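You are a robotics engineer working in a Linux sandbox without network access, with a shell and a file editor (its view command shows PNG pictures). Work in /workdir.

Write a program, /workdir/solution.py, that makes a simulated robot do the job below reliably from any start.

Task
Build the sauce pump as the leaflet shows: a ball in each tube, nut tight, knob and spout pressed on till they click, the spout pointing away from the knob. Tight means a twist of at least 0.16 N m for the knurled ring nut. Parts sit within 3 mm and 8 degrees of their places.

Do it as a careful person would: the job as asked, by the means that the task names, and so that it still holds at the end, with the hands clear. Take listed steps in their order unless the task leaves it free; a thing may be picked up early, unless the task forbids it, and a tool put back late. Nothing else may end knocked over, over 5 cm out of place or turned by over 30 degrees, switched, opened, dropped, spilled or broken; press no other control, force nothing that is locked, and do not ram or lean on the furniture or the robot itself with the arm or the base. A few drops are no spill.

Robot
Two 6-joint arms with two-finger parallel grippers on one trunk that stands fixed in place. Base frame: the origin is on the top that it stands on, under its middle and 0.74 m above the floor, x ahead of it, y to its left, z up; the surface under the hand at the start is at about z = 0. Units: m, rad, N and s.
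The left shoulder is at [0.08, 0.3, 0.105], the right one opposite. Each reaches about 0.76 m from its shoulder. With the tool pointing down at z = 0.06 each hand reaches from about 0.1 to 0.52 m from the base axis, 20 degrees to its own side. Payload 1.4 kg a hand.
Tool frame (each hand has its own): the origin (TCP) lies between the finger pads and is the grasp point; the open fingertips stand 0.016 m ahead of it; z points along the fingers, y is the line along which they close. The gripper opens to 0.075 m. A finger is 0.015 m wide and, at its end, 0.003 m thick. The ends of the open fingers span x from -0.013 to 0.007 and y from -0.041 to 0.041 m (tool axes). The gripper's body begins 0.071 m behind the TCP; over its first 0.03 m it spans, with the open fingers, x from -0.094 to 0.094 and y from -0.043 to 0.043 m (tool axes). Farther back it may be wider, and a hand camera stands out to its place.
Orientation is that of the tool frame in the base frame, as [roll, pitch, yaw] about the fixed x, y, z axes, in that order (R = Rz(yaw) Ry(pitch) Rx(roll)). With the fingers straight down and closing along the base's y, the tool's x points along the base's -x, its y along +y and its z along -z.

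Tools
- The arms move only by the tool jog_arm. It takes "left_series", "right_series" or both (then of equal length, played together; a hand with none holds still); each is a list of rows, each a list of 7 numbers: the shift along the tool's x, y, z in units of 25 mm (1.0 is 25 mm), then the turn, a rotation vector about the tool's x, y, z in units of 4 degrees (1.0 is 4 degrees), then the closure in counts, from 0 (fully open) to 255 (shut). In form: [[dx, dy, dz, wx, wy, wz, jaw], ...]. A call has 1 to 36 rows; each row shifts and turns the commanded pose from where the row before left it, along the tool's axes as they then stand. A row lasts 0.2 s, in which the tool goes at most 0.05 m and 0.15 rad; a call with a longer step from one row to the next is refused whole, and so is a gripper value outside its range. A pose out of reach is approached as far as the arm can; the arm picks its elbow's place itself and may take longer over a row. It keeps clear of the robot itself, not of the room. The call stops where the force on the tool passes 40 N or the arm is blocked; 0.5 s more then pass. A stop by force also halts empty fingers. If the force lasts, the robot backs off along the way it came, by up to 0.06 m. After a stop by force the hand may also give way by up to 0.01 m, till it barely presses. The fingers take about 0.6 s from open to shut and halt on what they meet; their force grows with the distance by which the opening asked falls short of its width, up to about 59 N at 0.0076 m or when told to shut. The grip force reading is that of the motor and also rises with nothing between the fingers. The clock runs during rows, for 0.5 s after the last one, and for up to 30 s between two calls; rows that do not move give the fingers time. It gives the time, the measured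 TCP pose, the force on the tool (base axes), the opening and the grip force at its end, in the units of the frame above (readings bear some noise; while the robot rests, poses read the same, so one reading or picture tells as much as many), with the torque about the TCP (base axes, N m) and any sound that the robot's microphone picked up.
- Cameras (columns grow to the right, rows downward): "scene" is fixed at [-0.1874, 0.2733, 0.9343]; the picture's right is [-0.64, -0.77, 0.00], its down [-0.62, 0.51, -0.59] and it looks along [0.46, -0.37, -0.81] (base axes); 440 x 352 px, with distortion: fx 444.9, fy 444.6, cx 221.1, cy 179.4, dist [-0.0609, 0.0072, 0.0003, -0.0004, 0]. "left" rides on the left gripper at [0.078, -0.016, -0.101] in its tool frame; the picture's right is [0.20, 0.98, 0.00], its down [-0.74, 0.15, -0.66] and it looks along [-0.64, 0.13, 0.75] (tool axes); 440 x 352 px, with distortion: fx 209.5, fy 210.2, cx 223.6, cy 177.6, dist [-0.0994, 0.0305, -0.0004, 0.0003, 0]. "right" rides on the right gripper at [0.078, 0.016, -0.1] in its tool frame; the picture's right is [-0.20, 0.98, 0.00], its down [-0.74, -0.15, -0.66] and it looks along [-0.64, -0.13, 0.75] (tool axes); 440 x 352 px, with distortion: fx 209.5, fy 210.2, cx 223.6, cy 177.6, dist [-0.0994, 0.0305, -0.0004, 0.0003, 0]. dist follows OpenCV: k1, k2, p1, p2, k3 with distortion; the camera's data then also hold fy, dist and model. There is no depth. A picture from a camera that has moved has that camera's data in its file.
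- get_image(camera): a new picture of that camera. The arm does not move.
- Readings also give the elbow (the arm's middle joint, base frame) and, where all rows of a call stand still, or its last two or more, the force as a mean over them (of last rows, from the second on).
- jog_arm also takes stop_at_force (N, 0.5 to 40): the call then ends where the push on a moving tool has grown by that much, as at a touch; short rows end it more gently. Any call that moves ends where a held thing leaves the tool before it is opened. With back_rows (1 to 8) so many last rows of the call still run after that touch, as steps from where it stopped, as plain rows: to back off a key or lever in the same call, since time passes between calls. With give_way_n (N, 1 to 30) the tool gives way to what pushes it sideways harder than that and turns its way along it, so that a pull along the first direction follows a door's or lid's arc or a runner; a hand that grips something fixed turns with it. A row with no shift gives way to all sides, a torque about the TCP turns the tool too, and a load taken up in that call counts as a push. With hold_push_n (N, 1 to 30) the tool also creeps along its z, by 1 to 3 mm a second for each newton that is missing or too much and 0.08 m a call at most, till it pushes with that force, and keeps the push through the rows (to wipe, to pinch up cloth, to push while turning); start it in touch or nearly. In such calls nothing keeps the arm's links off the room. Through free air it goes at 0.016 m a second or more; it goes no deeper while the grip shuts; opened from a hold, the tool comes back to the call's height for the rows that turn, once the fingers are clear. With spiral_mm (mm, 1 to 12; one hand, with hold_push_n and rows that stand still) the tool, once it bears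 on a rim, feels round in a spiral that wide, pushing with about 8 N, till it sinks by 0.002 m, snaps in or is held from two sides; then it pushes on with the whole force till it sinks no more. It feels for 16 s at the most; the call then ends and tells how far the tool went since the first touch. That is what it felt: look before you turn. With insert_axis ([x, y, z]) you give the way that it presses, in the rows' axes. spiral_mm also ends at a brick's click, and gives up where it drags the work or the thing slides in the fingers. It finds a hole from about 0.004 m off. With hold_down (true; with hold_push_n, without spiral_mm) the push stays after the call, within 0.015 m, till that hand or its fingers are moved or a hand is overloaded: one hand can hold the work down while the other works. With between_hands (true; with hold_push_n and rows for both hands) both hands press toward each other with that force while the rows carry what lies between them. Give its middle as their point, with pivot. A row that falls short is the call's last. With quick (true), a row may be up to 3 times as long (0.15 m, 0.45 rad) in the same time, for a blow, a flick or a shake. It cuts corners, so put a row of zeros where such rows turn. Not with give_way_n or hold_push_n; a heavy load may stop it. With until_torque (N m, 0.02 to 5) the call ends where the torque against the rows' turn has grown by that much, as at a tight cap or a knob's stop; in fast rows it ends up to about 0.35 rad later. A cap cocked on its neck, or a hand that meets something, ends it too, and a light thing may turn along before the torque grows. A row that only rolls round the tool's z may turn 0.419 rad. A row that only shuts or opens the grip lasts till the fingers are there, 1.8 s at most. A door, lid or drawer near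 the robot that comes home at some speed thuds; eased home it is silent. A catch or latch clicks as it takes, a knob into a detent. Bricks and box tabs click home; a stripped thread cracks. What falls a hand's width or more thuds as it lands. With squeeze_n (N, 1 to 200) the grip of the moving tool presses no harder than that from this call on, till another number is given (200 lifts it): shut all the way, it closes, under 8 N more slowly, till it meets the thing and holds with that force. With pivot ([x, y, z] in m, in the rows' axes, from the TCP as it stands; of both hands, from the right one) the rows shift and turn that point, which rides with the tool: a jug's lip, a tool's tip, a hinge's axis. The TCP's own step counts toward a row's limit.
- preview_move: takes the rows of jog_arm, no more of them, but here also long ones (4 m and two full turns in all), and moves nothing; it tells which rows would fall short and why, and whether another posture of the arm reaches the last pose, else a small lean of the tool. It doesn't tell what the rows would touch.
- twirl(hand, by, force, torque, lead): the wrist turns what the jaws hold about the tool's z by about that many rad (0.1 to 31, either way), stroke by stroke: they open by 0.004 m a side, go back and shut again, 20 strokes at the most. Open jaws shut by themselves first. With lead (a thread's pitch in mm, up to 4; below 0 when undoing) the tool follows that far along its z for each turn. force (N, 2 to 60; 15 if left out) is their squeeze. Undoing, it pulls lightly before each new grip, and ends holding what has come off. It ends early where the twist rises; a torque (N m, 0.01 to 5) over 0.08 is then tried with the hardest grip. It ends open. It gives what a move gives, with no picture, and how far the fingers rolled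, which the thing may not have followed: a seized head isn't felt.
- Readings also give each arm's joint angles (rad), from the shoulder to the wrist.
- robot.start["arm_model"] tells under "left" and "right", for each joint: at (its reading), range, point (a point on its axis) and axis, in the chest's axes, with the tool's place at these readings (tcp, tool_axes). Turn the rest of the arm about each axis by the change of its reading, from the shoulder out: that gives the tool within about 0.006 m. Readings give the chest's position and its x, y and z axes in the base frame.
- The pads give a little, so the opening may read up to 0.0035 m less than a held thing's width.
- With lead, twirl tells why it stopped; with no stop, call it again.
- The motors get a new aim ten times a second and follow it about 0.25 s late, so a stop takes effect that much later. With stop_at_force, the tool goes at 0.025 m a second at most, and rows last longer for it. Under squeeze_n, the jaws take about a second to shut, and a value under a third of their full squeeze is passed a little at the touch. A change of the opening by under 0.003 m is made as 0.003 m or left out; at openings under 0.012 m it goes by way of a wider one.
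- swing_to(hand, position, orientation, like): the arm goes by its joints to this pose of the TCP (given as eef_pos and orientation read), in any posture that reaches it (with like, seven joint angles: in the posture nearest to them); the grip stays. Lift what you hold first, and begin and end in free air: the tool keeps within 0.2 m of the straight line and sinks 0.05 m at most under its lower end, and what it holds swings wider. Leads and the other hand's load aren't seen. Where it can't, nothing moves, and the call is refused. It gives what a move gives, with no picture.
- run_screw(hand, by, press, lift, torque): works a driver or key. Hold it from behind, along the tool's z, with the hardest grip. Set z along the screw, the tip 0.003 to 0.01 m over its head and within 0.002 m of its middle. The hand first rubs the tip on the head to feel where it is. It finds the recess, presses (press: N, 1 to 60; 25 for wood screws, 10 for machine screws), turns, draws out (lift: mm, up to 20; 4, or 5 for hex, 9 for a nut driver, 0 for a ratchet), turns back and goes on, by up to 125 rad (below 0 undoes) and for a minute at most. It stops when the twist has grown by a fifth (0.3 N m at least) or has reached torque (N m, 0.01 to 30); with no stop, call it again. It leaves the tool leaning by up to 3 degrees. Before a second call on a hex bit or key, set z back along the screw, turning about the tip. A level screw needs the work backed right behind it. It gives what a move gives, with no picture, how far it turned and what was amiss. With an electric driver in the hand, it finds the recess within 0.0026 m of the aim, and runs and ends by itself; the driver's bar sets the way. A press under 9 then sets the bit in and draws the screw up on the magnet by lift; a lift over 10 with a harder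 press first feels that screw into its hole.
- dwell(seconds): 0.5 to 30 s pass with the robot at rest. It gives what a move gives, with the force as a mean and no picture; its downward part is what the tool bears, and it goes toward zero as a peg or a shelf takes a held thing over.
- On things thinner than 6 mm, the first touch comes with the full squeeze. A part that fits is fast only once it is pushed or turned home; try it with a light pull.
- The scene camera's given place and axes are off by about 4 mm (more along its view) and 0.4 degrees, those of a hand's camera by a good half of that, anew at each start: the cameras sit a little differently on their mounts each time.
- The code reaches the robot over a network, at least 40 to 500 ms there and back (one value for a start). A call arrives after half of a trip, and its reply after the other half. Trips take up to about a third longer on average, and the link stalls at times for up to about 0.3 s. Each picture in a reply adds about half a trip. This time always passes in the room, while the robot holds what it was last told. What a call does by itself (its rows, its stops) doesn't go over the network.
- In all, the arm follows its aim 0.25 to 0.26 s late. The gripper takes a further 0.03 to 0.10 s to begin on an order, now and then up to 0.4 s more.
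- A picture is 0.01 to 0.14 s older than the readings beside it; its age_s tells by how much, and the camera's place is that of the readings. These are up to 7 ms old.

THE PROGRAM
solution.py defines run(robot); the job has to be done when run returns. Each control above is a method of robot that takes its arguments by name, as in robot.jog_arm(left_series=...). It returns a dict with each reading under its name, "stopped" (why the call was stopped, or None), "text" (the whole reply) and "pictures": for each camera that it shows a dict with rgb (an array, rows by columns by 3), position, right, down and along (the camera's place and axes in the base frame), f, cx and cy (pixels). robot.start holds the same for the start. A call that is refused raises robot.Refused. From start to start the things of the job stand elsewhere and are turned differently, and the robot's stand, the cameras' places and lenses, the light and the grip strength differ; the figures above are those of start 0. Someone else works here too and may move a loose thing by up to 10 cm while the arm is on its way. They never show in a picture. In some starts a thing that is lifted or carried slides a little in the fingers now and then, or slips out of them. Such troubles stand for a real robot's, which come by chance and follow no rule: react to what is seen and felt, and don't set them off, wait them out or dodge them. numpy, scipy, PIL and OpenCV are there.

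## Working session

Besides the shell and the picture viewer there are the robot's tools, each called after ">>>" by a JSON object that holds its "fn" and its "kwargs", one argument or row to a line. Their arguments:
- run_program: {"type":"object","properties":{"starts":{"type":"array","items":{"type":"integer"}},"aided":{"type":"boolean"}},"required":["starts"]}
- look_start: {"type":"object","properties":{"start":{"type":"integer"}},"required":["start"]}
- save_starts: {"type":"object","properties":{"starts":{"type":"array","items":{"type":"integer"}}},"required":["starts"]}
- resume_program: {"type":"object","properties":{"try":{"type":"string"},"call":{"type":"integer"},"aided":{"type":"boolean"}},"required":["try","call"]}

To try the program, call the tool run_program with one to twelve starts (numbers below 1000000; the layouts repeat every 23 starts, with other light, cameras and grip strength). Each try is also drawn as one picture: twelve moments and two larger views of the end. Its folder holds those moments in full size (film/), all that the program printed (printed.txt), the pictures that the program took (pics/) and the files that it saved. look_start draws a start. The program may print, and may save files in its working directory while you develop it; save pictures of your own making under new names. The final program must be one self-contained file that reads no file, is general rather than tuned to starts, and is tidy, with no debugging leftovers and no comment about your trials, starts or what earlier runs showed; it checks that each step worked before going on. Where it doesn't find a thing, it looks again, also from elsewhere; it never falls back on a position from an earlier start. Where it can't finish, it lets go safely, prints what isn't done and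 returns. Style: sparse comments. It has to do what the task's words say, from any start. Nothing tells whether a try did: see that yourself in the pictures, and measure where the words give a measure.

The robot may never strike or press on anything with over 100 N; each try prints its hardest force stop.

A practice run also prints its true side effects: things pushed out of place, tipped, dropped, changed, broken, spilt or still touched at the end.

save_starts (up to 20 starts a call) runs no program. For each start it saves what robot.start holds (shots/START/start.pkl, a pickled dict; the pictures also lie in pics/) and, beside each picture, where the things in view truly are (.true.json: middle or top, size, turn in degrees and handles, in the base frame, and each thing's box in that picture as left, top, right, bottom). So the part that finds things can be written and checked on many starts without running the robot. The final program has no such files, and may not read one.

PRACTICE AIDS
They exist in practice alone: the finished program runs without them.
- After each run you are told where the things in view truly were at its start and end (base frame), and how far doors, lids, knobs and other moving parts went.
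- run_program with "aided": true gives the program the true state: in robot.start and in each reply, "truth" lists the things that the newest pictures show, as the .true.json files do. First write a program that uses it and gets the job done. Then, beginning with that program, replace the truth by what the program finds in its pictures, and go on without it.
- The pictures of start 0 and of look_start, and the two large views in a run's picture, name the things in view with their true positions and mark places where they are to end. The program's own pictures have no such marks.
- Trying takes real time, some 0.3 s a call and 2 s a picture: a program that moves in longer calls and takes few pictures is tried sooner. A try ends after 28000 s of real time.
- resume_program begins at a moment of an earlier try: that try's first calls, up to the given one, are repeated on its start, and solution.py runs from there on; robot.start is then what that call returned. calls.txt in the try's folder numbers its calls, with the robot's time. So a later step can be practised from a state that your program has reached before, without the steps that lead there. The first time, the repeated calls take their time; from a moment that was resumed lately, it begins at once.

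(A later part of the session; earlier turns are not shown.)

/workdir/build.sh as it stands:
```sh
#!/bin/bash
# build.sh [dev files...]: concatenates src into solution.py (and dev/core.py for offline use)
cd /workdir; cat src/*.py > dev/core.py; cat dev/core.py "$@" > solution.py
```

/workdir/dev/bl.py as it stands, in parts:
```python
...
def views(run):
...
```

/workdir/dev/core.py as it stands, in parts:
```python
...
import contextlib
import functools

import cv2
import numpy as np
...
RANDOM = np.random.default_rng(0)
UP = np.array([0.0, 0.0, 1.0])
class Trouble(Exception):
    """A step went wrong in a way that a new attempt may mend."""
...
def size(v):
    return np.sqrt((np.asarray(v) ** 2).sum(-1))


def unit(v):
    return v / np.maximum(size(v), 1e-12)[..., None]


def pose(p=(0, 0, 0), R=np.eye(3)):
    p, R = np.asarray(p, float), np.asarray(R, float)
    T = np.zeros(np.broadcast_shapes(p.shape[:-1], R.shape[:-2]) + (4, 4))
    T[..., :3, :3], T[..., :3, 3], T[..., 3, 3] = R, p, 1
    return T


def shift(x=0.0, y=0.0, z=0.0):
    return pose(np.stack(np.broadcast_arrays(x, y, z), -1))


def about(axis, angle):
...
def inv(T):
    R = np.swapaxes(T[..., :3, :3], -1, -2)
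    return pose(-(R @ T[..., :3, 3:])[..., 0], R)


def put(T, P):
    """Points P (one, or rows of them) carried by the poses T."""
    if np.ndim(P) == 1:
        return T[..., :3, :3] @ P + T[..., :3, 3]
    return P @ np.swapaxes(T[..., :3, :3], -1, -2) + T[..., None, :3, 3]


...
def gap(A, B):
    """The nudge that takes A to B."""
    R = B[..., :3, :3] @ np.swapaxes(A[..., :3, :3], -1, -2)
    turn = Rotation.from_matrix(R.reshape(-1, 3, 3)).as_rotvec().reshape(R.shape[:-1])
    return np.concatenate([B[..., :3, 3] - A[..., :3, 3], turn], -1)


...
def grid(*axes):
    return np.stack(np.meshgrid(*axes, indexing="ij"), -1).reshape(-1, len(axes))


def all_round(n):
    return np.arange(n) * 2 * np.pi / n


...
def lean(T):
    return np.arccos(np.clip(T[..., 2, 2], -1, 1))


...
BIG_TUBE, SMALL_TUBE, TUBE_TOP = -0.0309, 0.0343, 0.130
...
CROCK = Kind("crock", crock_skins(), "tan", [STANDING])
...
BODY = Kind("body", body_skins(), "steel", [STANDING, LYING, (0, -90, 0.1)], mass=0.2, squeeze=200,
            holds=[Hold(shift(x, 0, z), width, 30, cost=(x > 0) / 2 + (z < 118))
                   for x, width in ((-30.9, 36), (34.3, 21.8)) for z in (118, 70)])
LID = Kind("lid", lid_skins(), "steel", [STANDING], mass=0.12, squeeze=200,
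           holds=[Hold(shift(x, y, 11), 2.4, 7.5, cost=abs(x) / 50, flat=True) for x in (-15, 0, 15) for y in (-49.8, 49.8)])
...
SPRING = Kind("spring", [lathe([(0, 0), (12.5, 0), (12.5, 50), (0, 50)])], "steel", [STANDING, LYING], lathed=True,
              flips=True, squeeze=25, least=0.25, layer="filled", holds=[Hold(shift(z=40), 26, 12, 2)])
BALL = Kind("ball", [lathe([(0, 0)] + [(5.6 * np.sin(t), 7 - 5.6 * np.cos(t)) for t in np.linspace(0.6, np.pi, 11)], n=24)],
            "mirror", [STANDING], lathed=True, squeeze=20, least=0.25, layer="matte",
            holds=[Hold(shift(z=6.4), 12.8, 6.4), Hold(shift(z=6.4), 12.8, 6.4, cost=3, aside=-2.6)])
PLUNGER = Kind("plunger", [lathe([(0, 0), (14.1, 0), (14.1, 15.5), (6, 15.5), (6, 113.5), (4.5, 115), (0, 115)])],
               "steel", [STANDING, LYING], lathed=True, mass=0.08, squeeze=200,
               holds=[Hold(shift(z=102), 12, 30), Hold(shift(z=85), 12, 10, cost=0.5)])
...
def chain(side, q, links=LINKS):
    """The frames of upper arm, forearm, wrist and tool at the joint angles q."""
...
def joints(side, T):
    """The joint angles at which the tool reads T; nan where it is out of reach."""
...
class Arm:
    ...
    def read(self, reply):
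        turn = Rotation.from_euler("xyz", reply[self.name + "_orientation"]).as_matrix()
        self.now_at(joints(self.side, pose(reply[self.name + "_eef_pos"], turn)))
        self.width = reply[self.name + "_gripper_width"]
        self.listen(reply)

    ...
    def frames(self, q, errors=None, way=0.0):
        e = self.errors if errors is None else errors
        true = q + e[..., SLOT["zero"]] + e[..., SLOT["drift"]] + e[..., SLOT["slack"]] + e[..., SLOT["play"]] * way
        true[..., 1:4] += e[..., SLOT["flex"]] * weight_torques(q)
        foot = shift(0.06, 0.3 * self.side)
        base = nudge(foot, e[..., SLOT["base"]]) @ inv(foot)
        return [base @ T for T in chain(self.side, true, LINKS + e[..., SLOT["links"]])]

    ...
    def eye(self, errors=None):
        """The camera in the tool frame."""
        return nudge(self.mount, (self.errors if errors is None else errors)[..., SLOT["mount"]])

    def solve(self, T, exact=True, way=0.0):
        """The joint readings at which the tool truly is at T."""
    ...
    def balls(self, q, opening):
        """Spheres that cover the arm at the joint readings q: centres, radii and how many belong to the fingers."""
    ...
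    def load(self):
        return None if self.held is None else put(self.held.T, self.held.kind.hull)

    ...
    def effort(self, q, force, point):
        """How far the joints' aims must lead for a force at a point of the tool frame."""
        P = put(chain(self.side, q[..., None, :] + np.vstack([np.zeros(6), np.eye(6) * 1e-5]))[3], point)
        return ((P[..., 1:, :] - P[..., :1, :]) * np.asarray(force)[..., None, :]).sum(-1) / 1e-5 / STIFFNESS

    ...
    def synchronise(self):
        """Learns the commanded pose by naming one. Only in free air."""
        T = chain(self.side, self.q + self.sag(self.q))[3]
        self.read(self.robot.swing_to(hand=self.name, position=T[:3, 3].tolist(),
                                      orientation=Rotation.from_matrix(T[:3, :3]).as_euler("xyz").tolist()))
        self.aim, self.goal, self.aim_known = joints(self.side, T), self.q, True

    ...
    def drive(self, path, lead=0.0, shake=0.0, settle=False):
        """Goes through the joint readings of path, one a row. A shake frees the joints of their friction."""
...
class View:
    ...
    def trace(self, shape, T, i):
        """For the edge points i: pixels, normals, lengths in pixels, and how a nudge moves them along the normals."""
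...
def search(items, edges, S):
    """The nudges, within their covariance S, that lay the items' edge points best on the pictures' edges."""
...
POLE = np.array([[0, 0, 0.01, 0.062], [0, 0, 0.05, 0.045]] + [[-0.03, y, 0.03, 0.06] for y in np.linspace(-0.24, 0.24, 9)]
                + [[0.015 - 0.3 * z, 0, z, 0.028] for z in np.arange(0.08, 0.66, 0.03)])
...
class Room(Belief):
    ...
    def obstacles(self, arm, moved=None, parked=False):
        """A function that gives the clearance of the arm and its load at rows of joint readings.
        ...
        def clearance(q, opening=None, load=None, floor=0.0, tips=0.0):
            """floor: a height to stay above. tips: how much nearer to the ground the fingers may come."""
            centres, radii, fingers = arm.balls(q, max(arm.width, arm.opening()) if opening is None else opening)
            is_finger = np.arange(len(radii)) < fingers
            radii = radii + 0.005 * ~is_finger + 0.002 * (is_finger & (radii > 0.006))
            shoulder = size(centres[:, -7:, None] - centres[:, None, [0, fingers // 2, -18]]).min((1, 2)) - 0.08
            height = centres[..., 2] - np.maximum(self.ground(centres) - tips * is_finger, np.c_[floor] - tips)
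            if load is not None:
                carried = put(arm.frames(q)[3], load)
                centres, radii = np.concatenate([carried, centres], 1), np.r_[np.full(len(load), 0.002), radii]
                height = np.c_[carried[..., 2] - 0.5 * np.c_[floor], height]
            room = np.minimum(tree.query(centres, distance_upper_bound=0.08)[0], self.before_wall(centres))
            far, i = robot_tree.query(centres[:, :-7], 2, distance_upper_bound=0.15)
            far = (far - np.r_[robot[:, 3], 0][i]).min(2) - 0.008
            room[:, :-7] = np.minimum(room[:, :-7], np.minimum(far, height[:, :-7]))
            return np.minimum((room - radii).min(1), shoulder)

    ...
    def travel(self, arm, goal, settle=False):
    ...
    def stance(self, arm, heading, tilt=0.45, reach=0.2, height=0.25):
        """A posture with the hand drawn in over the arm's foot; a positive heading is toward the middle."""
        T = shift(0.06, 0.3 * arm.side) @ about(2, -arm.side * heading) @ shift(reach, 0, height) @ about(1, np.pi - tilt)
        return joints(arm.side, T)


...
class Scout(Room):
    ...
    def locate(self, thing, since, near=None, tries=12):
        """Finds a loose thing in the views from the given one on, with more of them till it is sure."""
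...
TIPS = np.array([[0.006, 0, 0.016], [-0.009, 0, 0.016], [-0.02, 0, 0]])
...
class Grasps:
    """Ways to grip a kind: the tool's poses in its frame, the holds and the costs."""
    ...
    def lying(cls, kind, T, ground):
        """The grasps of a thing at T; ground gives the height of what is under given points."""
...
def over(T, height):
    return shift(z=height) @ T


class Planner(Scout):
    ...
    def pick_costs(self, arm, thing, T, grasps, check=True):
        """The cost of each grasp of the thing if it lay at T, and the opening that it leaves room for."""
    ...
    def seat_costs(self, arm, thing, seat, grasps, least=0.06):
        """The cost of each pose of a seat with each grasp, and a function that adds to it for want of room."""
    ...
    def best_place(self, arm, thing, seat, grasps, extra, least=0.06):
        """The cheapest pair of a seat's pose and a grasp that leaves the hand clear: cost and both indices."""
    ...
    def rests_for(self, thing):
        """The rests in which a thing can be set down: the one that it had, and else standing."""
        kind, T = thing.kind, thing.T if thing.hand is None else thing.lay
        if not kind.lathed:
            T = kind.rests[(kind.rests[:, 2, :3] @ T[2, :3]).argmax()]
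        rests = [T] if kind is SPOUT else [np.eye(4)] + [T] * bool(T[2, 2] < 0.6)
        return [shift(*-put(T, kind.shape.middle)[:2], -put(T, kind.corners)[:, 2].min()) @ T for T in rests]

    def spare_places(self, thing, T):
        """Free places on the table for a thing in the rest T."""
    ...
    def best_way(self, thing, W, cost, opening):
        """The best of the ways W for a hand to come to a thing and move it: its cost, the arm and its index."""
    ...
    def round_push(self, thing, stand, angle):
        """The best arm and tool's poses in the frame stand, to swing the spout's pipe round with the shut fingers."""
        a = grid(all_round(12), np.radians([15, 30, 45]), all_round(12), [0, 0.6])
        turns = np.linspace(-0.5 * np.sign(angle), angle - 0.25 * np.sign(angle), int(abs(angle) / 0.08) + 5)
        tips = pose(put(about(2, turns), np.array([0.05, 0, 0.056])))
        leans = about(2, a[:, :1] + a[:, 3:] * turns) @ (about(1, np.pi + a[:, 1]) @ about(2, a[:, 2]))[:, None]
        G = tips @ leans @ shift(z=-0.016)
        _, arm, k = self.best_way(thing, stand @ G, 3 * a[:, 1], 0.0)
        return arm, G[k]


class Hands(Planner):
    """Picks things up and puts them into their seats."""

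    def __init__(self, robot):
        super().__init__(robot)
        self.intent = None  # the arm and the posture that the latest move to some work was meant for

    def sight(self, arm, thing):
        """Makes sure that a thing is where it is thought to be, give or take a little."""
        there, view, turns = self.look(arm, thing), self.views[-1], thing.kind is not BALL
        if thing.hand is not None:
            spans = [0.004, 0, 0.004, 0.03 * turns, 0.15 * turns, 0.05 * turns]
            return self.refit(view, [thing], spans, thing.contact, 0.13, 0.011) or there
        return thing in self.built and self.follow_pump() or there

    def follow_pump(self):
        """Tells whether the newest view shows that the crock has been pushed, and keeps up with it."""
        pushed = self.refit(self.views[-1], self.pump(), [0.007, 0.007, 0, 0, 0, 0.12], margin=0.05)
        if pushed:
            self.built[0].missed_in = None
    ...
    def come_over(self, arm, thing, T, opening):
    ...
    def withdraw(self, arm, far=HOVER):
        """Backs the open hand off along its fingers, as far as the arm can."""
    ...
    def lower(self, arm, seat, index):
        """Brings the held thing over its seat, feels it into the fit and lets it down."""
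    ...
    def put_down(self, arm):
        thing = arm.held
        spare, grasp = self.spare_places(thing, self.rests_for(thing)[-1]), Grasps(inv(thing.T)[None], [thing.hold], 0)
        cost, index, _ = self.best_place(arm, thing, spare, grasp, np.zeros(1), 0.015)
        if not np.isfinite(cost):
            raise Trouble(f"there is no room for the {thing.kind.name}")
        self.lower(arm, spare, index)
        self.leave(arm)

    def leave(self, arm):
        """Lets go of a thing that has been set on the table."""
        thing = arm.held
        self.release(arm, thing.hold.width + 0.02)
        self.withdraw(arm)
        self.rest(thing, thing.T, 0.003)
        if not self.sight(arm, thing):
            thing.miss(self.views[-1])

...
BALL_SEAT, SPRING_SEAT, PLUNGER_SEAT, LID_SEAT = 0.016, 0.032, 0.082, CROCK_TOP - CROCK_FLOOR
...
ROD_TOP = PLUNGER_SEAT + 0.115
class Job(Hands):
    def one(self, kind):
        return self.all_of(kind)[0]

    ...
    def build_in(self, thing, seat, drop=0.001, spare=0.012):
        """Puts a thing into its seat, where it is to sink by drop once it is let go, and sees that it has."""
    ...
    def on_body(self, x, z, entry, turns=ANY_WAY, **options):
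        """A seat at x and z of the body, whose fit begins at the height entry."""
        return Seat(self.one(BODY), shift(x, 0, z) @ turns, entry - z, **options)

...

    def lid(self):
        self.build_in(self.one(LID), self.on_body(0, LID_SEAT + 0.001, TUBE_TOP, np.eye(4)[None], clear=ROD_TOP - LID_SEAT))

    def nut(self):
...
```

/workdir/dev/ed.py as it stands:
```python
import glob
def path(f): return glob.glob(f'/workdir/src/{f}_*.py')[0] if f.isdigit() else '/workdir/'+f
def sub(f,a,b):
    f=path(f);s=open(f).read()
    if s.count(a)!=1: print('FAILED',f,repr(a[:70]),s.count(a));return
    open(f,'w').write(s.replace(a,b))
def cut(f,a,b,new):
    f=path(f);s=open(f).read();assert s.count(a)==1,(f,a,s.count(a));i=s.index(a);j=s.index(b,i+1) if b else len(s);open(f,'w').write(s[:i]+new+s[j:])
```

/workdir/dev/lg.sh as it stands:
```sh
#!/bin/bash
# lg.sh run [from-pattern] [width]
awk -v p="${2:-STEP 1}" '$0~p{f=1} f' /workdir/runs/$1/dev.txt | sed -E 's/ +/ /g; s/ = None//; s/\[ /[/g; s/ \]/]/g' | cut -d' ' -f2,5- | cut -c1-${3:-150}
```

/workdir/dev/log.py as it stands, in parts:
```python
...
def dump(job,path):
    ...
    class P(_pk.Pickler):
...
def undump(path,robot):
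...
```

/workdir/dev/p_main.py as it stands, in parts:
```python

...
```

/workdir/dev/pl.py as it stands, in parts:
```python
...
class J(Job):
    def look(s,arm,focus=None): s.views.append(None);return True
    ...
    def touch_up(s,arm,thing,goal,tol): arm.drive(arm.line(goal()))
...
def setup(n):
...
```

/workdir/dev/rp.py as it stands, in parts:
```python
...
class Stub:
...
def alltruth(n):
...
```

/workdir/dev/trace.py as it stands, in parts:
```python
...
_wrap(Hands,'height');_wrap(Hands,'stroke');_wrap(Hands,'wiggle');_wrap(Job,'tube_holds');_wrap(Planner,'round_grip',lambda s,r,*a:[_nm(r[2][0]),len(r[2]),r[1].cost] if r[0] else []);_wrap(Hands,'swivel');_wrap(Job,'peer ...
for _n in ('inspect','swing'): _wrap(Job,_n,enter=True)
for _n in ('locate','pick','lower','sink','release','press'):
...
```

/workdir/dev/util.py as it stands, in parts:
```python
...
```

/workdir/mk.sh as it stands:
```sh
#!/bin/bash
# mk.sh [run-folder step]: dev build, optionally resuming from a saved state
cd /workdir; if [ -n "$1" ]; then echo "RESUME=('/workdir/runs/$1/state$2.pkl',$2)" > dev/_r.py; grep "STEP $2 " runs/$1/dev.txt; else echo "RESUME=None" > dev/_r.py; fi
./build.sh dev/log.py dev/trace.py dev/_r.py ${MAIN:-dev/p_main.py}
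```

View /workdir/v/a.png

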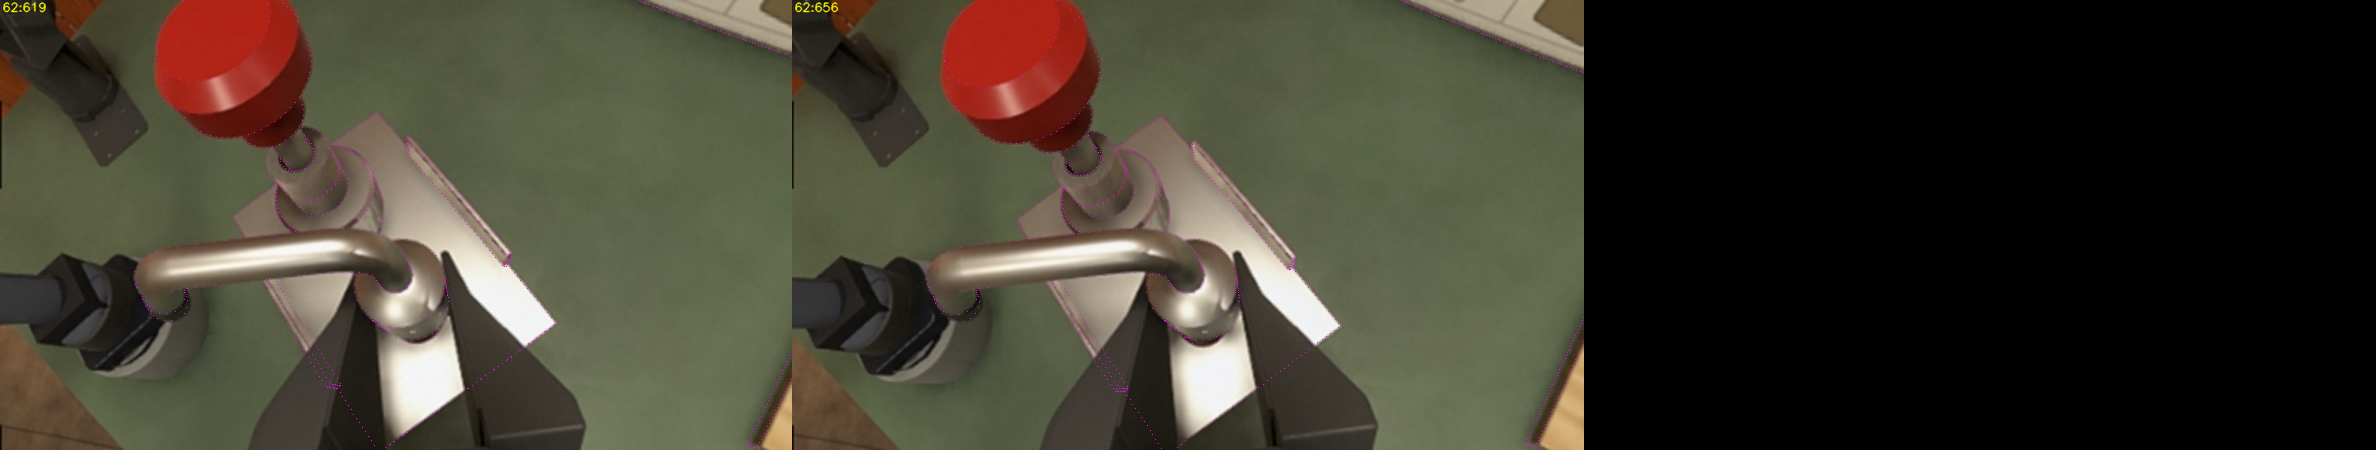

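```bash
cd /workdir; grep -l "fell short" runs/*/dev.txt; dev/py - <<'E'
import pickle,re,glob
from rp import *
def stream(p):
    with open(p,'rb') as f:
        while True:
            try: yield pickle.load(f)
            except Exception: return
for r in sorted(glob.glob('/workdir/runs/*')):
    if 'fell short' not in open(r+'/dev.txt').read(): continue
    seen=0
    for i,(n,a,rep) in enumerate(stream(r+'/log.pkl')):
        for l in rep['text'].splitlines():
            if 'out of reach' in l and seen<3:
                seen+=1;name=l.split()[0];print(r[-11:],i,len(a.get(name+'_series',[])),l[60:250],rep[name+'_joint angles'])
E
dev/py - <<'E'
from rp import *
job=undump('../runs/026_start62/trouble669.pkl',None);arm=job.arms[1];thing=arm.held
rest=job.rests_for(thing)[-1];print(rest.round(3),thing.lay.round(3))
spare=job.spare_places(thing,rest);g=Grasps(inv(thing.T)[None],[thing.hold],0)
cost,checked=job.seat_costs(arm,thing,spare,g,0.015);m=np.flatnonzero(np.isfinite(cost[:,0]));print(len(spare.T),len(m))
W=spare.T[m]@g.T[0];cl=job.obstacles(arm,{thing:None},parked=True)
print(W[0].round(3),np.sort(cl(arm.solve(over(W,.003)),.038,tips=.008))[::-1][:10])
job=undump('../runs/026_start62/trouble621.pkl',None);arm=job.arms[1]
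c,r,f=arm.balls(arm.q[None],.03);c=c[0];print(job.obstacles(arm)(arm.q[None],tips=.008))
print([T[:3,3].round(3) for T in arm.frames(arm.q)],c[-18:].round(3),r[-18:])
E
```

```text
runs/021_start5/dev.txt
runs/026_start44/dev.txt
runs/026_start62/dev.txt
/021_start5 157 11 ow 3 (row 3: the arm would meet the robot's body; short by 0.01 m and 0.0 rad) [2.34, 0.056, 0.0, 2.353, 1.138, 1.984, -0.562]
/021_start5 159 4 ow 1 (row 1: the arm would meet the robot's body; short by 0.011 m and 0.035 rad) [2.334, 0.056, 0.0, 2.367, 1.114, 1.988, -0.578]
/021_start5 164 11 ow 1 (row 1: the arm would meet the robot's body; short by 0.007 m and 0.0 rad) [2.37, 0.072, 0.0, 2.314, 1.196, 1.967, -0.545]
[[ 1.     0.     0.    -0.033]
 [ 0.    -0.259 -0.966  0.035]
 [ 0.     0.966 -0.259  0.023]
 [ 0.     0.     0.     1.   ]] [[ 0.042  0.014 -0.999  0.517]
 [-0.999  0.005 -0.042 -0.422]
 [ 0.004  1.     0.014  0.016]
 [ 0.     0.     0.     1.   ]]
150 58
[[ 0.22  -0.947 -0.236  0.332]
 [-0.566 -0.321  0.76   0.202]
 [-0.795 -0.034 -0.606  0.02 ]
 [ 0.     0.     0.     1.   ]] [-0.005 -0.005 -0.005 -0.005 -0.005 -0.005 -0.005 -0.005 -0.005 -0.005]
[0.004]
[array([ 0.095, -0.308,  0.102]), array([-0.14 , -0.224,  0.188]), array([ 0.077, -0.302,  0.293]), array([ 0.178, -0.176,  0.157])] [[ 0.171 -0.213  0.288]
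 [ 0.077 -0.302  0.293]
 [ 0.087 -0.306  0.254]
 [ 0.055 -0.294  0.209]
 [-0.131 -0.227  0.246]
 [-0.098 -0.239  0.252]
 [-0.066 -0.251  0.259]
 [-0.033 -0.262  0.265]
 [-0.001 -0.274  0.272]
 [ 0.031 -0.286  0.278]
 [ 0.064 -0.297  0.285]
 [ 0.095 -0.308  0.102]
 [ 0.055 -0.294  0.116]
 [ 0.016 -0.28   0.131]
 [-0.023 -0.266  0.145]
 [-0.062 -0.252  0.159]
 [-0.101 -0.238  0.174]
 [-0.14  -0.224  0.188]] [0.021 0.04  0.036 0.04  0.038 0.038 0.038 0.038 0.038 0.038 0.038 0.048 0.048 0.048 0.048 0.048 0.048 0.048]Traceback (most recent call last):
  File "<stdin>", line 9, in <module>
FileNotFoundError: [Errno 2] No such file or directory: '/workdir/runs/023_start1/dev.txt'
```

```bash
cd /workdir; cat > dev/p_self.py <<'E'
def run(robot):
    job=Job(robot);out=[]
    for arm in job.arms: arm.synchronise();arm.usable=True
    arm=job.arms[1];job.travel(job.arms[0],job.stance(job.arms[0],-0.4));cl=job.obstacles(arm,parked=True);t0=_time.time()
    while len(out)<420 and _time.time()-t0<900:
        q=RANDOM.uniform([-1.2,-1.45,1.9,-0.5,0.35,-2],[2.4,0.6,2.85,1.5,2.8,2])
        path=np.linspace(arm.aim,q,35);T=chain(arm.side,path)[3]
        if (abs(joints(arm.side,T)-path)>1e-3).any() or not np.isfinite(joints(arm.side,T)).all() or T[:,2,3].min()<0.02: continue
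        c=cl(path,0.075,tips=0.02)
        if c[-1]>0.025 or c[-1]<-0.03 or c.argmin()<30: continue
        rows=gap(np.eye(4),inv(T[:-1])@T[1:])/np.repeat([0.025,np.radians(4)],3)
        try: r=robot.preview_move(right_series=np.c_[rows,np.zeros(len(rows))].tolist())
        except robot.Refused as e: continue
        out.append((path,r['text']))
    _pk.dump(out,open('self.pkl','wb'));print(len(out));print([o[1][:400] for o in out if 'meet' in o[1]][:2])
E
MAIN=dev/p_self.py ./mk.sh; sed -i 's/^_wrap(Scout,.look.,/_wrap(Scout,"look",/' dev/trace.py; python - <<'E'
s=open('/workdir/solution.py').read()
core=open('/workdir/dev/core.py').read()
open('/workdir/solution.py','w').write(core+open('/workdir/dev/log.py').read()+open('/workdir/dev/p_self.py').read())
E
```

```text
(no output)
```

>>> {"fn": "run_program", "kwargs": {
  "starts": [16],
  "aided": true
}}

```text
start 16: the program ran to its end; ended at 35 s after 423 calls; force stops 0; side effects: none; picture: runs/027_start16/film.png
truly, at the start (base frame, m): sauce crock middle [0.18, -0.136, 0.055], turned -93.0 degrees; pump body middle [0.261, 0.0, 0.065], turned -68.0 degrees; valve ball middle [0.395, -0.156, 0.007], turned -17.0 degrees; valve ball middle [0.396, -0.392, 0.017], turned -165.0 degrees; pump spring middle [0.227, -0.397, 0.025], turned 118.0 degrees; plunger middle [0.357, 0.025, 0.058], turned -86.0 degrees; pump lid middle [0.383, 0.189, 0.009], turned 32.0 degrees; portion collar middle [0.538, -0.354, 0.007], turned 106.0 degrees; knurled ring nut middle [0.21, 0.127, 0.012], turned 69.0 degrees; pump knob middle [0.314, -0.207, 0.016], turned 76.0 degrees; pump spout middle [0.478, -0.457, 0.015], turned -88.0 degrees; parts board middle [0.411, -0.464, 0.014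], turned -71.0 degrees; leaflet middle [0.637, -0.093, 0.133], turned -75.0 degrees
truly, at the end (base frame, m): sauce crock middle [0.18, -0.136, 0.055], turned -93.0 degrees; pump body middle [0.261, 0.0, 0.065], turned -68.0 degrees; valve ball middle [0.395, -0.156, 0.007], turned -17.0 degrees; valve ball middle [0.396, -0.392, 0.017], turned -165.0 degrees; pump spring middle [0.227, -0.397, 0.025], turned 118.0 degrees; plunger middle [0.357, 0.025, 0.058], turned -86.0 degrees; pump lid middle [0.383, 0.189, 0.009], turned 32.0 degrees; portion collar middle [0.538, -0.354, 0.007], turned 106.0 degrees; knurled ring nut middle [0.21, 0.127, 0.012], turned 69.0 degrees; pump knob middle [0.314, -0.207, 0.016], turned 76.0 degrees; pump spout middle [0.478, -0.457, 0.015], turned -88.0 degrees; parts board middle [0.411, -0.464, 0.014], turned -71.0 degrees; leaflet middle [0.637, -0.093, 0.133], turned -75.0 degrees
420
["right hand would fall short: row 29, 30, 31, 32, 33, 34 (row 29: the arm would meet the robot's body; short by 0.024 m and 0.087 rad; another posture of the arm reaches the last pose)", "right hand would fall short: row 31, 32, 33, 34 (row 31: the arm would meet the robot's body; short by 0.011 m and 0.035 rad; no clear posture reaches the last pose from here; it does with the tool turned by [0.122, 0.0, -0.227] rad about the base axes)"]
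```

```bash
cd /workdir; cat > dev/sc.py <<'E'
from rp import *
import re
O=pickle.load(open('../runs/027_start16/self.pkl','rb'))
job=Job(Stub(load('../runs/026_start62')));arm=job.arms[1]
for a in job.arms:a.usable=True
cl=job.obstacles(arm,parked=True)
bad=[];good=[]
for path,text in O:
    m=re.search(r'\(row (\d+): ([^;]*)',text)
    k=int(m[1]) if m else 35
    good+=list(path[max(k-6,1):k])
    if m and 'meet' in m[2]: bad.append(path[k])
bad=np.array(bad);good=np.array(good)
if __name__=='__main__':
    c=cl(bad,.075,tips=.02);print(len(bad),np.percentile(c,[0,25,50,75,90,100]),np.percentile(cl(good,.075,tips=.02),[0,5,25,50]))
    for q,x in sorted(zip(bad.tolist(),c),key=lambda z:-z[1])[:14]:
        q=np.array(q);C,r,f=arm.balls(q[None],.075);C=C[0];D=size(C[:-14,None]-C[-7:])-r[:-14,None]-r[-7:];i,j=np.unravel_index(D.argmin(),D.shape)
        E=size(C[:,None]-POLE[:,:3])-r[:,None]-POLE[:,3];u,v=np.unravel_index(E.argmin(),E.shape)
        print(q.round(2),round(x,3),'upper',round(D.min(),3),i-len(r),j,'pole',round(E.min(),3),u-len(r),v)
E
dev/py sc.py
```

```text
140 [-0.035 -0.019 -0.013  0.     0.014  0.035] [-0.032 -0.015  0.002  0.016]
[ 0.59 -0.15  2.45  1.16  1.22  0.99] 0.035 upper 0.024 -79 0 pole 0.031 -7 2
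[ 1.38 -0.76  2.46  1.35  2.12 -1.86] 0.031 upper -0.001 -140 0 pole 0.019 -7 2
[ 0.88 -0.97  2.49  1.33  2.26 -1.45] 0.029 upper -0.001 -140 0 pole 0.027 -7 2
[ 1.   -1.09  2.55  1.14  1.27  0.94] 0.027 upper -0.0 -74 0 pole 0.025 -7 2
[-0.84 -0.89  2.57  1.05  1.75  1.09] 0.024 upper 0.001 -74 0 pole 0.031 -6 2
[ 1.04 -1.03  2.59  1.25  2.37 -1.69] 0.023 upper -0.0 -64 0 pole 0.024 -7 2
[ 0.63 -0.63  2.5   1.14  1.42  0.95] 0.022 upper 0.003 -74 0 pole 0.031 -7 2
[-0.49 -1.05  2.56  1.3   0.91  1.13] 0.022 upper -0.004 -78 0 pole 0.022 -5 2
[ 1.28  0.48  1.87 -0.26  0.66 -1.2 ] 0.018 upper 0.164 -17 6 pole 0.02 -7 2
[ 1.56 -0.73  2.77  0.78  2.35 -1.29] 0.018 upper -0.015 -15 0 pole 0.016 -7 2
[-0.86 -0.11  2.46  1.35  2.2  -1.43] 0.018 upper 0.0 -140 0 pole 0.04 -7 2
[-0.97 -0.54  2.58  1.09  2.05 -1.84] 0.016 upper 0.004 -140 0 pole 0.039 -7 2
[-0.71 -0.03  2.34  1.33  1.88 -1.06] 0.016 upper 0.025 -142 0 pole 0.04 -7 2
[ 0.47 -1.02  2.47  1.18  1.71  1.03] 0.015 upper 0.0 -74 0 pole 0.033 -6 2
```

```bash
cd /workdir; dev/py - <<'E'
from ed import *
sub('70','''            shoulder = size(centres[:, -7:, None] - centres[:, None, [0, fingers // 2, -18]]).min((1, 2)) - 0.08
''','''            upper_arm = size(centres[:, -7:, None] - centres[:, None, [0, fingers // 2, -18, -15]]).min(1)
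            shoulder = size(centres[:, :-14] - centres[:, -7:-6]) - radii[:-14] - 0.05
            folded = np.minimum((upper_arm - [0.08, 0.08, 0.08, 0.1]).min(1), shoulder.min(1))
''')
sub('70','np.minimum((room - radii).min(1), shoulder)','np.minimum((room - radii).min(1), folded)')
sub('85','''        spare, grasp = self.spare_places(thing, self.rests_for(thing)[-1]), Grasps(inv(thing.T)[None], [thing.hold], 0)
        cost, index, _ = self.best_place(arm, thing, spare, grasp, np.zeros(1), 0.015)
        if not np.isfinite(cost):
            raise Trouble(f"there is no room for the {thing.kind.name}")
        self.lower(arm, spare, index)
        self.leave(arm)
''','''        grasp = Grasps(inv(thing.T)[None], [thing.hold], 0)
        for fall, rest in itertools.product((0, 0.004, 0.008, 0.015), self.rests_for(thing)[::-1]):
            spare = self.spare_places(thing, over(rest, fall))
            cost, index, _ = self.best_place(arm, thing, spare, grasp, np.zeros(1), 0.015)
            if np.isfinite(cost):
                self.lower(arm, spare, index)
                return self.leave(arm)
        raise Trouble(f"there is no room for the {thing.kind.name}")
''')
sub('85','''        self.rest(thing, thing.T, 0.003)
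''','''        self.rest(thing, over(thing.T, -put(thing.T, thing.kind.corners)[:, 2].min()), 0.003)
''')
sub('10','import functools\n','import functools\nimport itertools\n')
E
./build.sh; dev/py sc.py; dev/py - <<'E'
from rp import *
job=undump('../runs/026_start62/trouble621.pkl',None);arm=job.arms[1];print(job.obstacles(arm)(arm.q[None],tips=.008))
E
grep -h -A0 "TEXT\|fell" runs/026_start44/dev.txt | head -3; dev/lg.sh 026_start44 "STEP 1" 150 | head -14;  dev/py - <<'E'
from rp import *
L=load('../runs/026_start44')
for n,(f,a,r) in enumerate(L[:150]):
    for l in r['text'].splitlines():
        if 'out of reach' in l: print(n,l,r['right_joint angles'])
E
```

```text
140 [-0.035 -0.019 -0.014 -0.006 -0.001  0.02 ] [-0.045 -0.017 -0.     0.013]
[ 0.59 -0.15  2.45  1.16  1.22  0.99] 0.02 upper 0.024 -79 0 pole 0.031 -7 2
[ 1.28  0.48  1.87 -0.26  0.66 -1.2 ] 0.018 upper 0.164 -17 6 pole 0.02 -7 2
[-0.71 -0.03  2.34  1.33  1.88 -1.06] 0.016 upper 0.025 -142 0 pole 0.04 -7 2
[-0.76  0.19  2.32  1.29  1.82 -1.33] 0.014 upper 0.037 -143 0 pole 0.04 -7 2
[ 1.45 -0.22  2.3   1.32  1.74  0.45] 0.008 upper 0.019 -18 2 pole 0.018 -7 2
[0.46 0.31 2.49 1.26 0.55 1.2 ] 0.006 upper 0.031 -15 2 pole 0.033 -7 2
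[ 1.64  0.24  2.34  1.45  2.41 -1.45] 0.006 upper 0.033 -140 0 pole 0.015 -7 2
[-0.98  0.3   2.37  1.23  2.31 -1.1 ] 0.006 upper 0.053 -15 2 pole 0.039 -7 2
[ 1.64  0.1   2.55  1.02  2.38 -1.75] 0.004 upper 0.027 -15 1 pole 0.015 -7 2
[-0.8  -0.24  2.44  1.11  1.83 -0.55] 0.003 upper 0.014 -18 1 pole 0.04 -7 2
[-1.04  0.35  2.35  1.34  2.19 -1.2 ] 0.003 upper 0.033 -144 0 pole 0.039 -7 2
[ 0.4   0.37  2.25  1.42  1.04 -1.47] 0.001 upper 0.032 -149 0 pole 0.034 -7 2
[ 1.86 -0.13  1.99  1.28  2.56  1.56] -0.0 upper 0.108 -15 3 pole 0.012 -7 2
[-0.97 -0.54  2.58  1.09  2.05 -1.84] -0.0 upper 0.004 -140 0 pole 0.039 -7 2
[-0.012]
  44  127.9  59.9  !! pick the right arm fell short
  44  127.9  59.9  TROUBLE the right arm fell short
--
40 ==== STEP 1 body in the crock
42 plan body seat = (right T[-29.8 1.1 119.2]l142y45 . 0.056 seat 1) T[-29.8 1.1 119.2]l142y45
42 > pick right body T[-29.8 1.1 119.2]l142y45 . 0.056
44 !! pick the right arm fell short
44 TROUBLE the right arm fell short
47 plan body seat = (right T[-29.3 -0.9 117.2]l158y-30 . 0.056 seat 0) T[-29.3 -0.9 117.2]l158y-30
47 > pick right body T[-29.3 -0.9 117.2]l158y-30 . 0.056
49 look right body = True lid+56 body+52/0.4mm P0
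51 reach T[191.1 148.7 137.6]l158y-68 0.002 miss [-0.7 0.9 -0.3] bias [2. -1. -2. -1. -1. 1.]
52 look right body = True lid+60 body+50/0.1mm P0
53 reach T[191.2 148.7 137.6]l158y-68 0.002 miss [-1.3 0.9 -0.3] bias [2. -1. -2. -1. -1. 1.]
54 look right body = True lid+59 body+49/0.2mm P0
56 reach T[191.2 148.7 137.6]l158y-68 0.002 miss [1.1 -0.6 -1.4] bias [4. -2. -4. -0. 0. 2.]
57 look right body = True lid+61 body+50/0.3mm P0
44 right hand out of reach, approached as far as the arm can: row 36 (row 36: the arm would meet the other arm; short by 0.026 m and 0.087 rad) [1.623, 0.628, 0.0, 1.033, 1.358, 2.203, -1.562]
```

>>> {"fn": "look_start", "kwargs": {
  "start": 2
}}

```text
time: 0.0
left_eef_pos: [0.3975, 0.295, 0.1237]
left_orientation: [-3.133, -0.014, -3.14]
left_ft_force: [0.1, -0.7, -0.1]
left_wrist_torque: [-0.05, -0.02, 0.04]
left_gripper_width: 0.075
left_gripper_force: 0.1
left_joint angles: [0.009, 0.443, 0.0, 1.288, 1.424, 1.562, 0.01]
left_elbow: [0.1929, 0.299, 0.343]
right_eef_pos: [0.3066, -0.2959, 0.2937]
right_orientation: [3.131, 0.503, 3.138]
right_ft_force: [-0.4, 1.0, 0.0]
right_wrist_torque: [0.02, 0.01, -0.02]
right_gripper_width: 0.075
right_gripper_force: 0.0
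right_joint angles: [0.012, -0.171, 0.0, 1.293, 1.517, 1.567, 0.012]
right_elbow: [0.0351, -0.3, 0.3651]
chest position: [-0.0, -0.0, 0.105]
chest axes: [[1.0, 0.0, 0.0], [0.0, 1.0, 0.0], [0.0, 0.0, 1.0]]
pictures: runs/028_start2/pics/000_scene.png, runs/028_start2/pics/000_right.png, runs/028_start2/pics/000_left.png
```

```bash
cd /workdir; dev/py - <<'E'
from rp import *
for o in alltruth(2): print(o['name'],o['centre'],o['yaw'],o['tilt'],o['foot_top_z'],[round(size(np.array(o['centre'][:2])-[.06,.3*s]),3) for s in (1,-1)])
E
cat dev/pl.py dev/_t.py
```

```text
sauce crock [0.491, 0.14, 0.055] -137.0 0 [0.0, 0.11] [np.float64(0.46), np.float64(0.616)]
pump body [0.688, 0.406, 0.065] -103.0 0 [0.0, 0.13] [np.float64(0.637), np.float64(0.945)]
valve ball [0.346, 0.283, 0.007] 72.0 0 [0.0, 0.013] [np.float64(0.287), np.float64(0.649)]
pump spring [0.158, 0.259, 0.025] -152.0 0 [0.0, 0.05] [np.float64(0.106), np.float64(0.568)]
plunger [0.639, 0.244, 0.058] 164.0 0 [0.0, 0.115] [np.float64(0.582), np.float64(0.794)]
pump lid [0.824, 0.197, 0.009] 120.0 0 [0.0, 0.018] [np.float64(0.771), np.float64(0.911)]
portion collar [0.325, -0.044, 0.007] -8.0 0 [0.0, 0.013] [np.float64(0.434), np.float64(0.368)]
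portion collar [0.375, 0.214, 0.007] 76.0 0 [0.0, 0.013] [np.float64(0.327), np.float64(0.603)]
knurled ring nut [0.486, 0.305, 0.012] -125.0 0 [0.0, 0.024] [np.float64(0.426), np.float64(0.74)]
pump knob [0.368, 0.011, 0.016] -135.0 0 [0.0, 0.032] [np.float64(0.422), np.float64(0.438)]
pump spout [0.245, 0.311, 0.013] -150.0 106 [-0.013, 0.04] [np.float64(0.185), np.float64(0.638)]
parts board [0.217, 0.067, 0.014] -158.0 0 [0.0, 0.027] [np.float64(0.281), np.float64(0.399)]
leaflet [0.543, -0.142, 0.133] -165.0 0 [0.0, 0.265] [np.float64(0.655), np.float64(0.508)]
"""offline dry run of the job with the truth in place of pictures"""
from rp import *
from fake import Fake
import sys,time,traceback
class J(Job):
    def look(s,arm,focus=None): s.views.append(None);return True
    def sight(s,arm,t): s.views.append(None);return True
    def grip(s,arm,thing,G,hold):
        arm.jaw=255*(1-hold.width/OPEN);arm.width=hold.width;thing.lay,thing.hand,thing.hold,thing.contact,arm.held=thing.T,arm,hold,np.zeros(3),thing;thing.T=inv(G)
    def tube_holds(s,*a): return True
    def refit(s,*a,**k): return False
    def hush(s): s.arms[0].heard=''
    def press(s,arm): s.arms[0].heard='snap'
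    def inspect(s,t): pass
    def stroke(s,arm,path,tw):
        s.ns=getattr(s,'ns',0)+1;arm.drive(path)
        if s.ns==2: s.one(NUT).T=over(s.one(NUT).T,-.009)
        return s.ns>1,len(path)-1
    def round_grip(s,thing,c,turn):
        arm,h,G=Job.round_grip(s,thing,c,turn);s.note.append(f"R{np.degrees(turn):.0f}"+(f"{arm.name[0]}{180-np.degrees(lean(G[0])):.0f}{'FP'[thing.kind.turning.index(h)]*h.flat}" if arm else 'x'));return arm,h,G
    def round_push(s,thing,c,turn):
        arm,G=Job.round_push(s,thing,c,turn);s.note.append(f"P{np.degrees(turn):.0f}"+(f"{arm.name[0]}{180-np.degrees(lean(G[0])):.0f}" if arm else 'x'));return arm,G
    def has_hold(s,arm): return True
    def height(s,*a): return 0
    def touch_up(s,arm,thing,goal,tol): arm.drive(arm.line(goal()))
    def plan(s,thing,seat):
        r=Job.plan(s,thing,seat)
        if thing.hand is None: s.note.append(f"{r[0].name[0]}{180-np.degrees(lean(r[4].poses()[r[5]]@r[1])):.0f}"+('' if r[4] is seat else '~'))
        return r
def setup(n):
    j=J(Fake(n));j.rim=ConvexHull([[-.05,-.8],[.75,-.8],[.75,.55],[-.05,.55]]).equations;j.note=[]
    for a in j.arms: a.first_view=View(j.robot.start['pictures'][a.name],a,[]);a.usable=True;a.errors[:]=0;a.sag=lambda q:0;a.drive=(lambda a:lambda path,*x,**k:(setattr(a,'goal',np.atleast_2d(path)[-1]),setattr(a,'q',a.goal)))(a);a.set_jaw=(lambda a:lambda o,s=None:(setattr(a,'width',o if s is None else .046),setattr(a,'jaw',255*(1-o/OPEN))))(a);a.aim_known=True
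    tr=alltruth(n)
    try: tr=tr+[o for o in pickle.load(open('/workdir/dev/extra.pkl','rb'))[n%23] if not any(p['name']==o['name'] and size(np.subtract(p['centre'],o['centre']))<.004 for p in tr)]
    except Exception: pass
    for o in tr:
        k=KINDS.get(o['name'])
        if k is None: continue
        T=tpose(o)
        if k is BALL: T=shift(*o['centre'][:2],.01*(o['centre'][2]>.012))
        elif o['tilt']>3:
            R=about(2,np.radians(o['yaw']))@about(*((1,np.radians(o['tilt'])) if k is not SPOUT or o['tilt']<60 else (0,np.radians(o['tilt']))))
            T=shift(*(o['centre']-put(R,k.shape.middle)))@R;T=over(T,max(0,-put(T,k.corners)[:,2].min()))
        j.add(k,T,resting(.001))
    if not j.all_of(LEAFLET): j.add(LEAFLET,shift(.637,-.093)@about(2,np.radians(-75)),resting(.001))
    return j
if __name__=='__main__':
  for n in map(int,sys.argv[1:]):
    j=setup(n);t0=time.time();out=[]
    for name,step in j.steps()[1:]:
        j.note=[]
        try: step()
        except Trouble as e:
            j.note.append('!'+str(e)[4:])
            for a in j.arms:
                if a.held: j.things.remove(a.held);a.held=None
                a.goal=a.q=j.stance(a,0);a.parked=True
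        except (ValueError,IndexError) as e: j.note.append('?'+(str(e)[:30] if 'empty' not in str(e) else ''))
        out.append(name[:3]+':'+','.join(j.note))
    print(n,' '.join(out),round(time.time()-t0),flush=True)
from pl import *
import pickle
def upto(n,k):
    j=setup(n)
    for name,step in j.steps()[1:k]:
        try: step()
        except (ValueError,IndexError): pass
    return j
```

View /workdir/runs/028_start2/pics/000_scene.png

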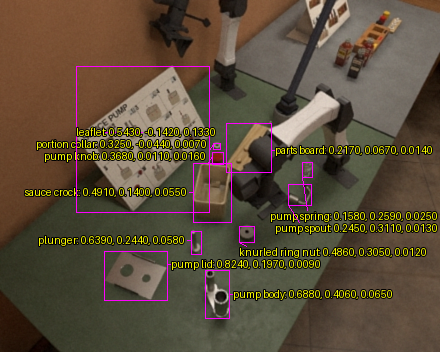

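```bash
cd /workdir; timeout 550 dev/py pl.py 2
```

```text
2 bod:l52 bal:l22 bal:? spr:l38 plu:l45 lid:!and can take the lid to its place nut:l38 nut:R-90l30 fir:l38 sec:l38 kno:l38 kno:R-0l30 spo:l60 spo:P90l15,R0r42F han: 38
```

```bash
cd /workdir; dev/py - <<'E'
from ed import *
sub('85','''        return arm, G[k]


class Hands''','''        return arm, G[k]

    def within_reach(self, thing):
        grasps = Grasps.lying(thing.kind, thing.T, self.ground)
        return any((self.pick_costs(arm, thing, thing.T, grasps)[0] < 7).any() for arm in self.arms if arm.usable)

    def way_to_drag(self, lid):
        """The best arm and tool's poses, just above the lid, to drag it toward a shoulder with the shut fingertips."""
        spots = put(lid.T, grid([-0.063, 0.063], [-0.038, 0, 0.038], [0.008]))
        a = grid(np.arange(len(spots)), [-0.3, 0.3], [-0.3, 0, 0.3], np.radians(np.arange(30, 65, 5)), all_round(12))
        spots = spots[a[:, 0].astype(int)]
        out = unit((spots - np.outer(a[:, 1], [0, 1, 0]) - [0.06, 0, 0]) * [1, 1, 0])
        leans = about(2, np.arctan2(out[:, 1], out[:, 0]) + a[:, 2]) @ about(1, np.pi - a[:, 3]) @ about(2, a[:, 4])
        lowest = put(leans, TIPS)[np.arange(len(a)), put(leans, TIPS)[..., 2].argmin(1)]
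        W = pose((spots - lowest)[:, None] - out[:, None] * np.linspace(0, 0.1, 15)[:, None]) @ leans[:, None]
        _, arm, k = self.best_way(lid, W, 2 * a[:, 3] + 20 * ((spots - lid.T[:3, 3]) * out).sum(1), 0.0)
        if arm is None:
            raise Trouble("the lid is out of reach")
        return arm, W[k]


class Hands''')
sub('90','''    def lid(self):
        self.build_in(self.one(LID), self.on_body(0, LID_SEAT + 0.001, TUBE_TOP, np.eye(4)[None], clear=ROD_TOP - LID_SEAT))
''','''    def draw_near(self, lid):
        arm, W = self.way_to_drag(lid)
        G = inv(lid.T) @ W
        self.come_over(arm, lid, W[0] @ shift(z=-0.025), 0.0)
        self.touch_up(arm, lid, lambda: lid.T @ G[0], 0.002)
        path = arm.solve(over(lid.T @ G[np.r_[[0] * 5, :len(G), [-1] * 5]], -0.006))
        push = np.minimum(np.minimum(*np.arange(len(path))[None] * [[1], [-1]] + [[0], [len(path) - 1]]) * 1.5, 6)
        arm.drive(path, arm.effort(path, -np.outer(push, UP), 0.016 * UP))
        lid.T = shift(*(W[-1] - W[0])[:3, 3]) @ lid.T
        self.withdraw(arm)
        self.look(arm)
        self.locate(lid, self.views[-1], (lid.T[:3, 3], 0.13))

    def lid(self):
        lid = self.one(LID)
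        for _ in range(3):
            if lid.hand is None and size(lid.T[:2, 3] - self.one(CROCK).T[:2, 3]) > 0.15 and not self.within_reach(lid):
                self.draw_near(lid)
        self.build_in(lid, self.on_body(0, LID_SEAT + 0.001, TUBE_TOP, np.eye(4)[None], clear=ROD_TOP - LID_SEAT))
''')
sub('90','''        path = arm.solve(over(lid.T @ G[np.r_[[0] * 5, :len(G), [-1] * 5]], -0.006))
        push = np.minimum(np.minimum(*np.arange(len(path))[None] * [[1], [-1]] + [[0], [len(path) - 1]]) * 1.5, 6)
''','''        path = np.pad(arm.solve(over(lid.T @ G, -0.006)), ((5, 5), (0, 0)), "edge")
        push = np.pad(np.full(len(G), 6.0), 5, "linear_ramp")
''')
sub('dev/pl.py','''    def has_hold(s,arm)''','''    def locate(s,*a): pass
    def way_to_drag(s,lid):
        arm,W=Job.way_to_drag(s,lid);s.note.append(f"D{arm.name[0]}{180-np.degrees(lean(W[0])):.0f}{put(inv(lid.T)@W[0],.016*UP).round(3)}{arm.solve(W[0]).round(2)}");return arm,W
    def has_hold(s,arm)''')
sub('dev/trace.py',"('inspect','swing')","('inspect','swing','draw_near')")
E
./build.sh; timeout 550 dev/py pl.py 2 20 & (timeout 550 dev/py - <<'E'
from pl import *
for n in range(23):
    j=setup(n);j.things=[t for t in j.things if t.kind not in(BODY,PLUNGER,SPRING,BALL)];t=j.one(LID);g=Grasps.lying(LID,t.T,j.ground)
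    print(n,round(min(j.pick_costs(a,t,t.T,g)[0].min() for a in j.arms),1),end='; ')
E
); wait
```

```text
0 1.9; 1 1.7; 2 inf; 3 1.9; 4 1.8; 5 1.9; 6 1.8; 7 1.8; 8 1.8; 9 1.8; 10 1.8; 11 1.8; 12 1.8; 13 1.9; 14 1.7; 15 1.8; 16 1.9; 17 1.9; 18 1.9; 19 1.8; 20 2.0; 21 1.9; 22 1.9; 2 bod:l52 bal:l22 bal:? spr:l38 plu:l45 lid:!lid is out of reach nut:l38 nut:R-90l30 fir:l38 sec:l38 kno:l38 kno:R-0l30 spo:l60 spo:P90l15,R0r42F han: 39
20 bod:r22 bal:r22 bal:r15 spr:r22 plu:r30 lid:l5~,l30 nut:r23 nut:R-90r12 fir:r23 sec:r23 kno:r23 kno:R-0r24 spo:r0~,r60 spo:P130r30,R-0l24F han: 75
```

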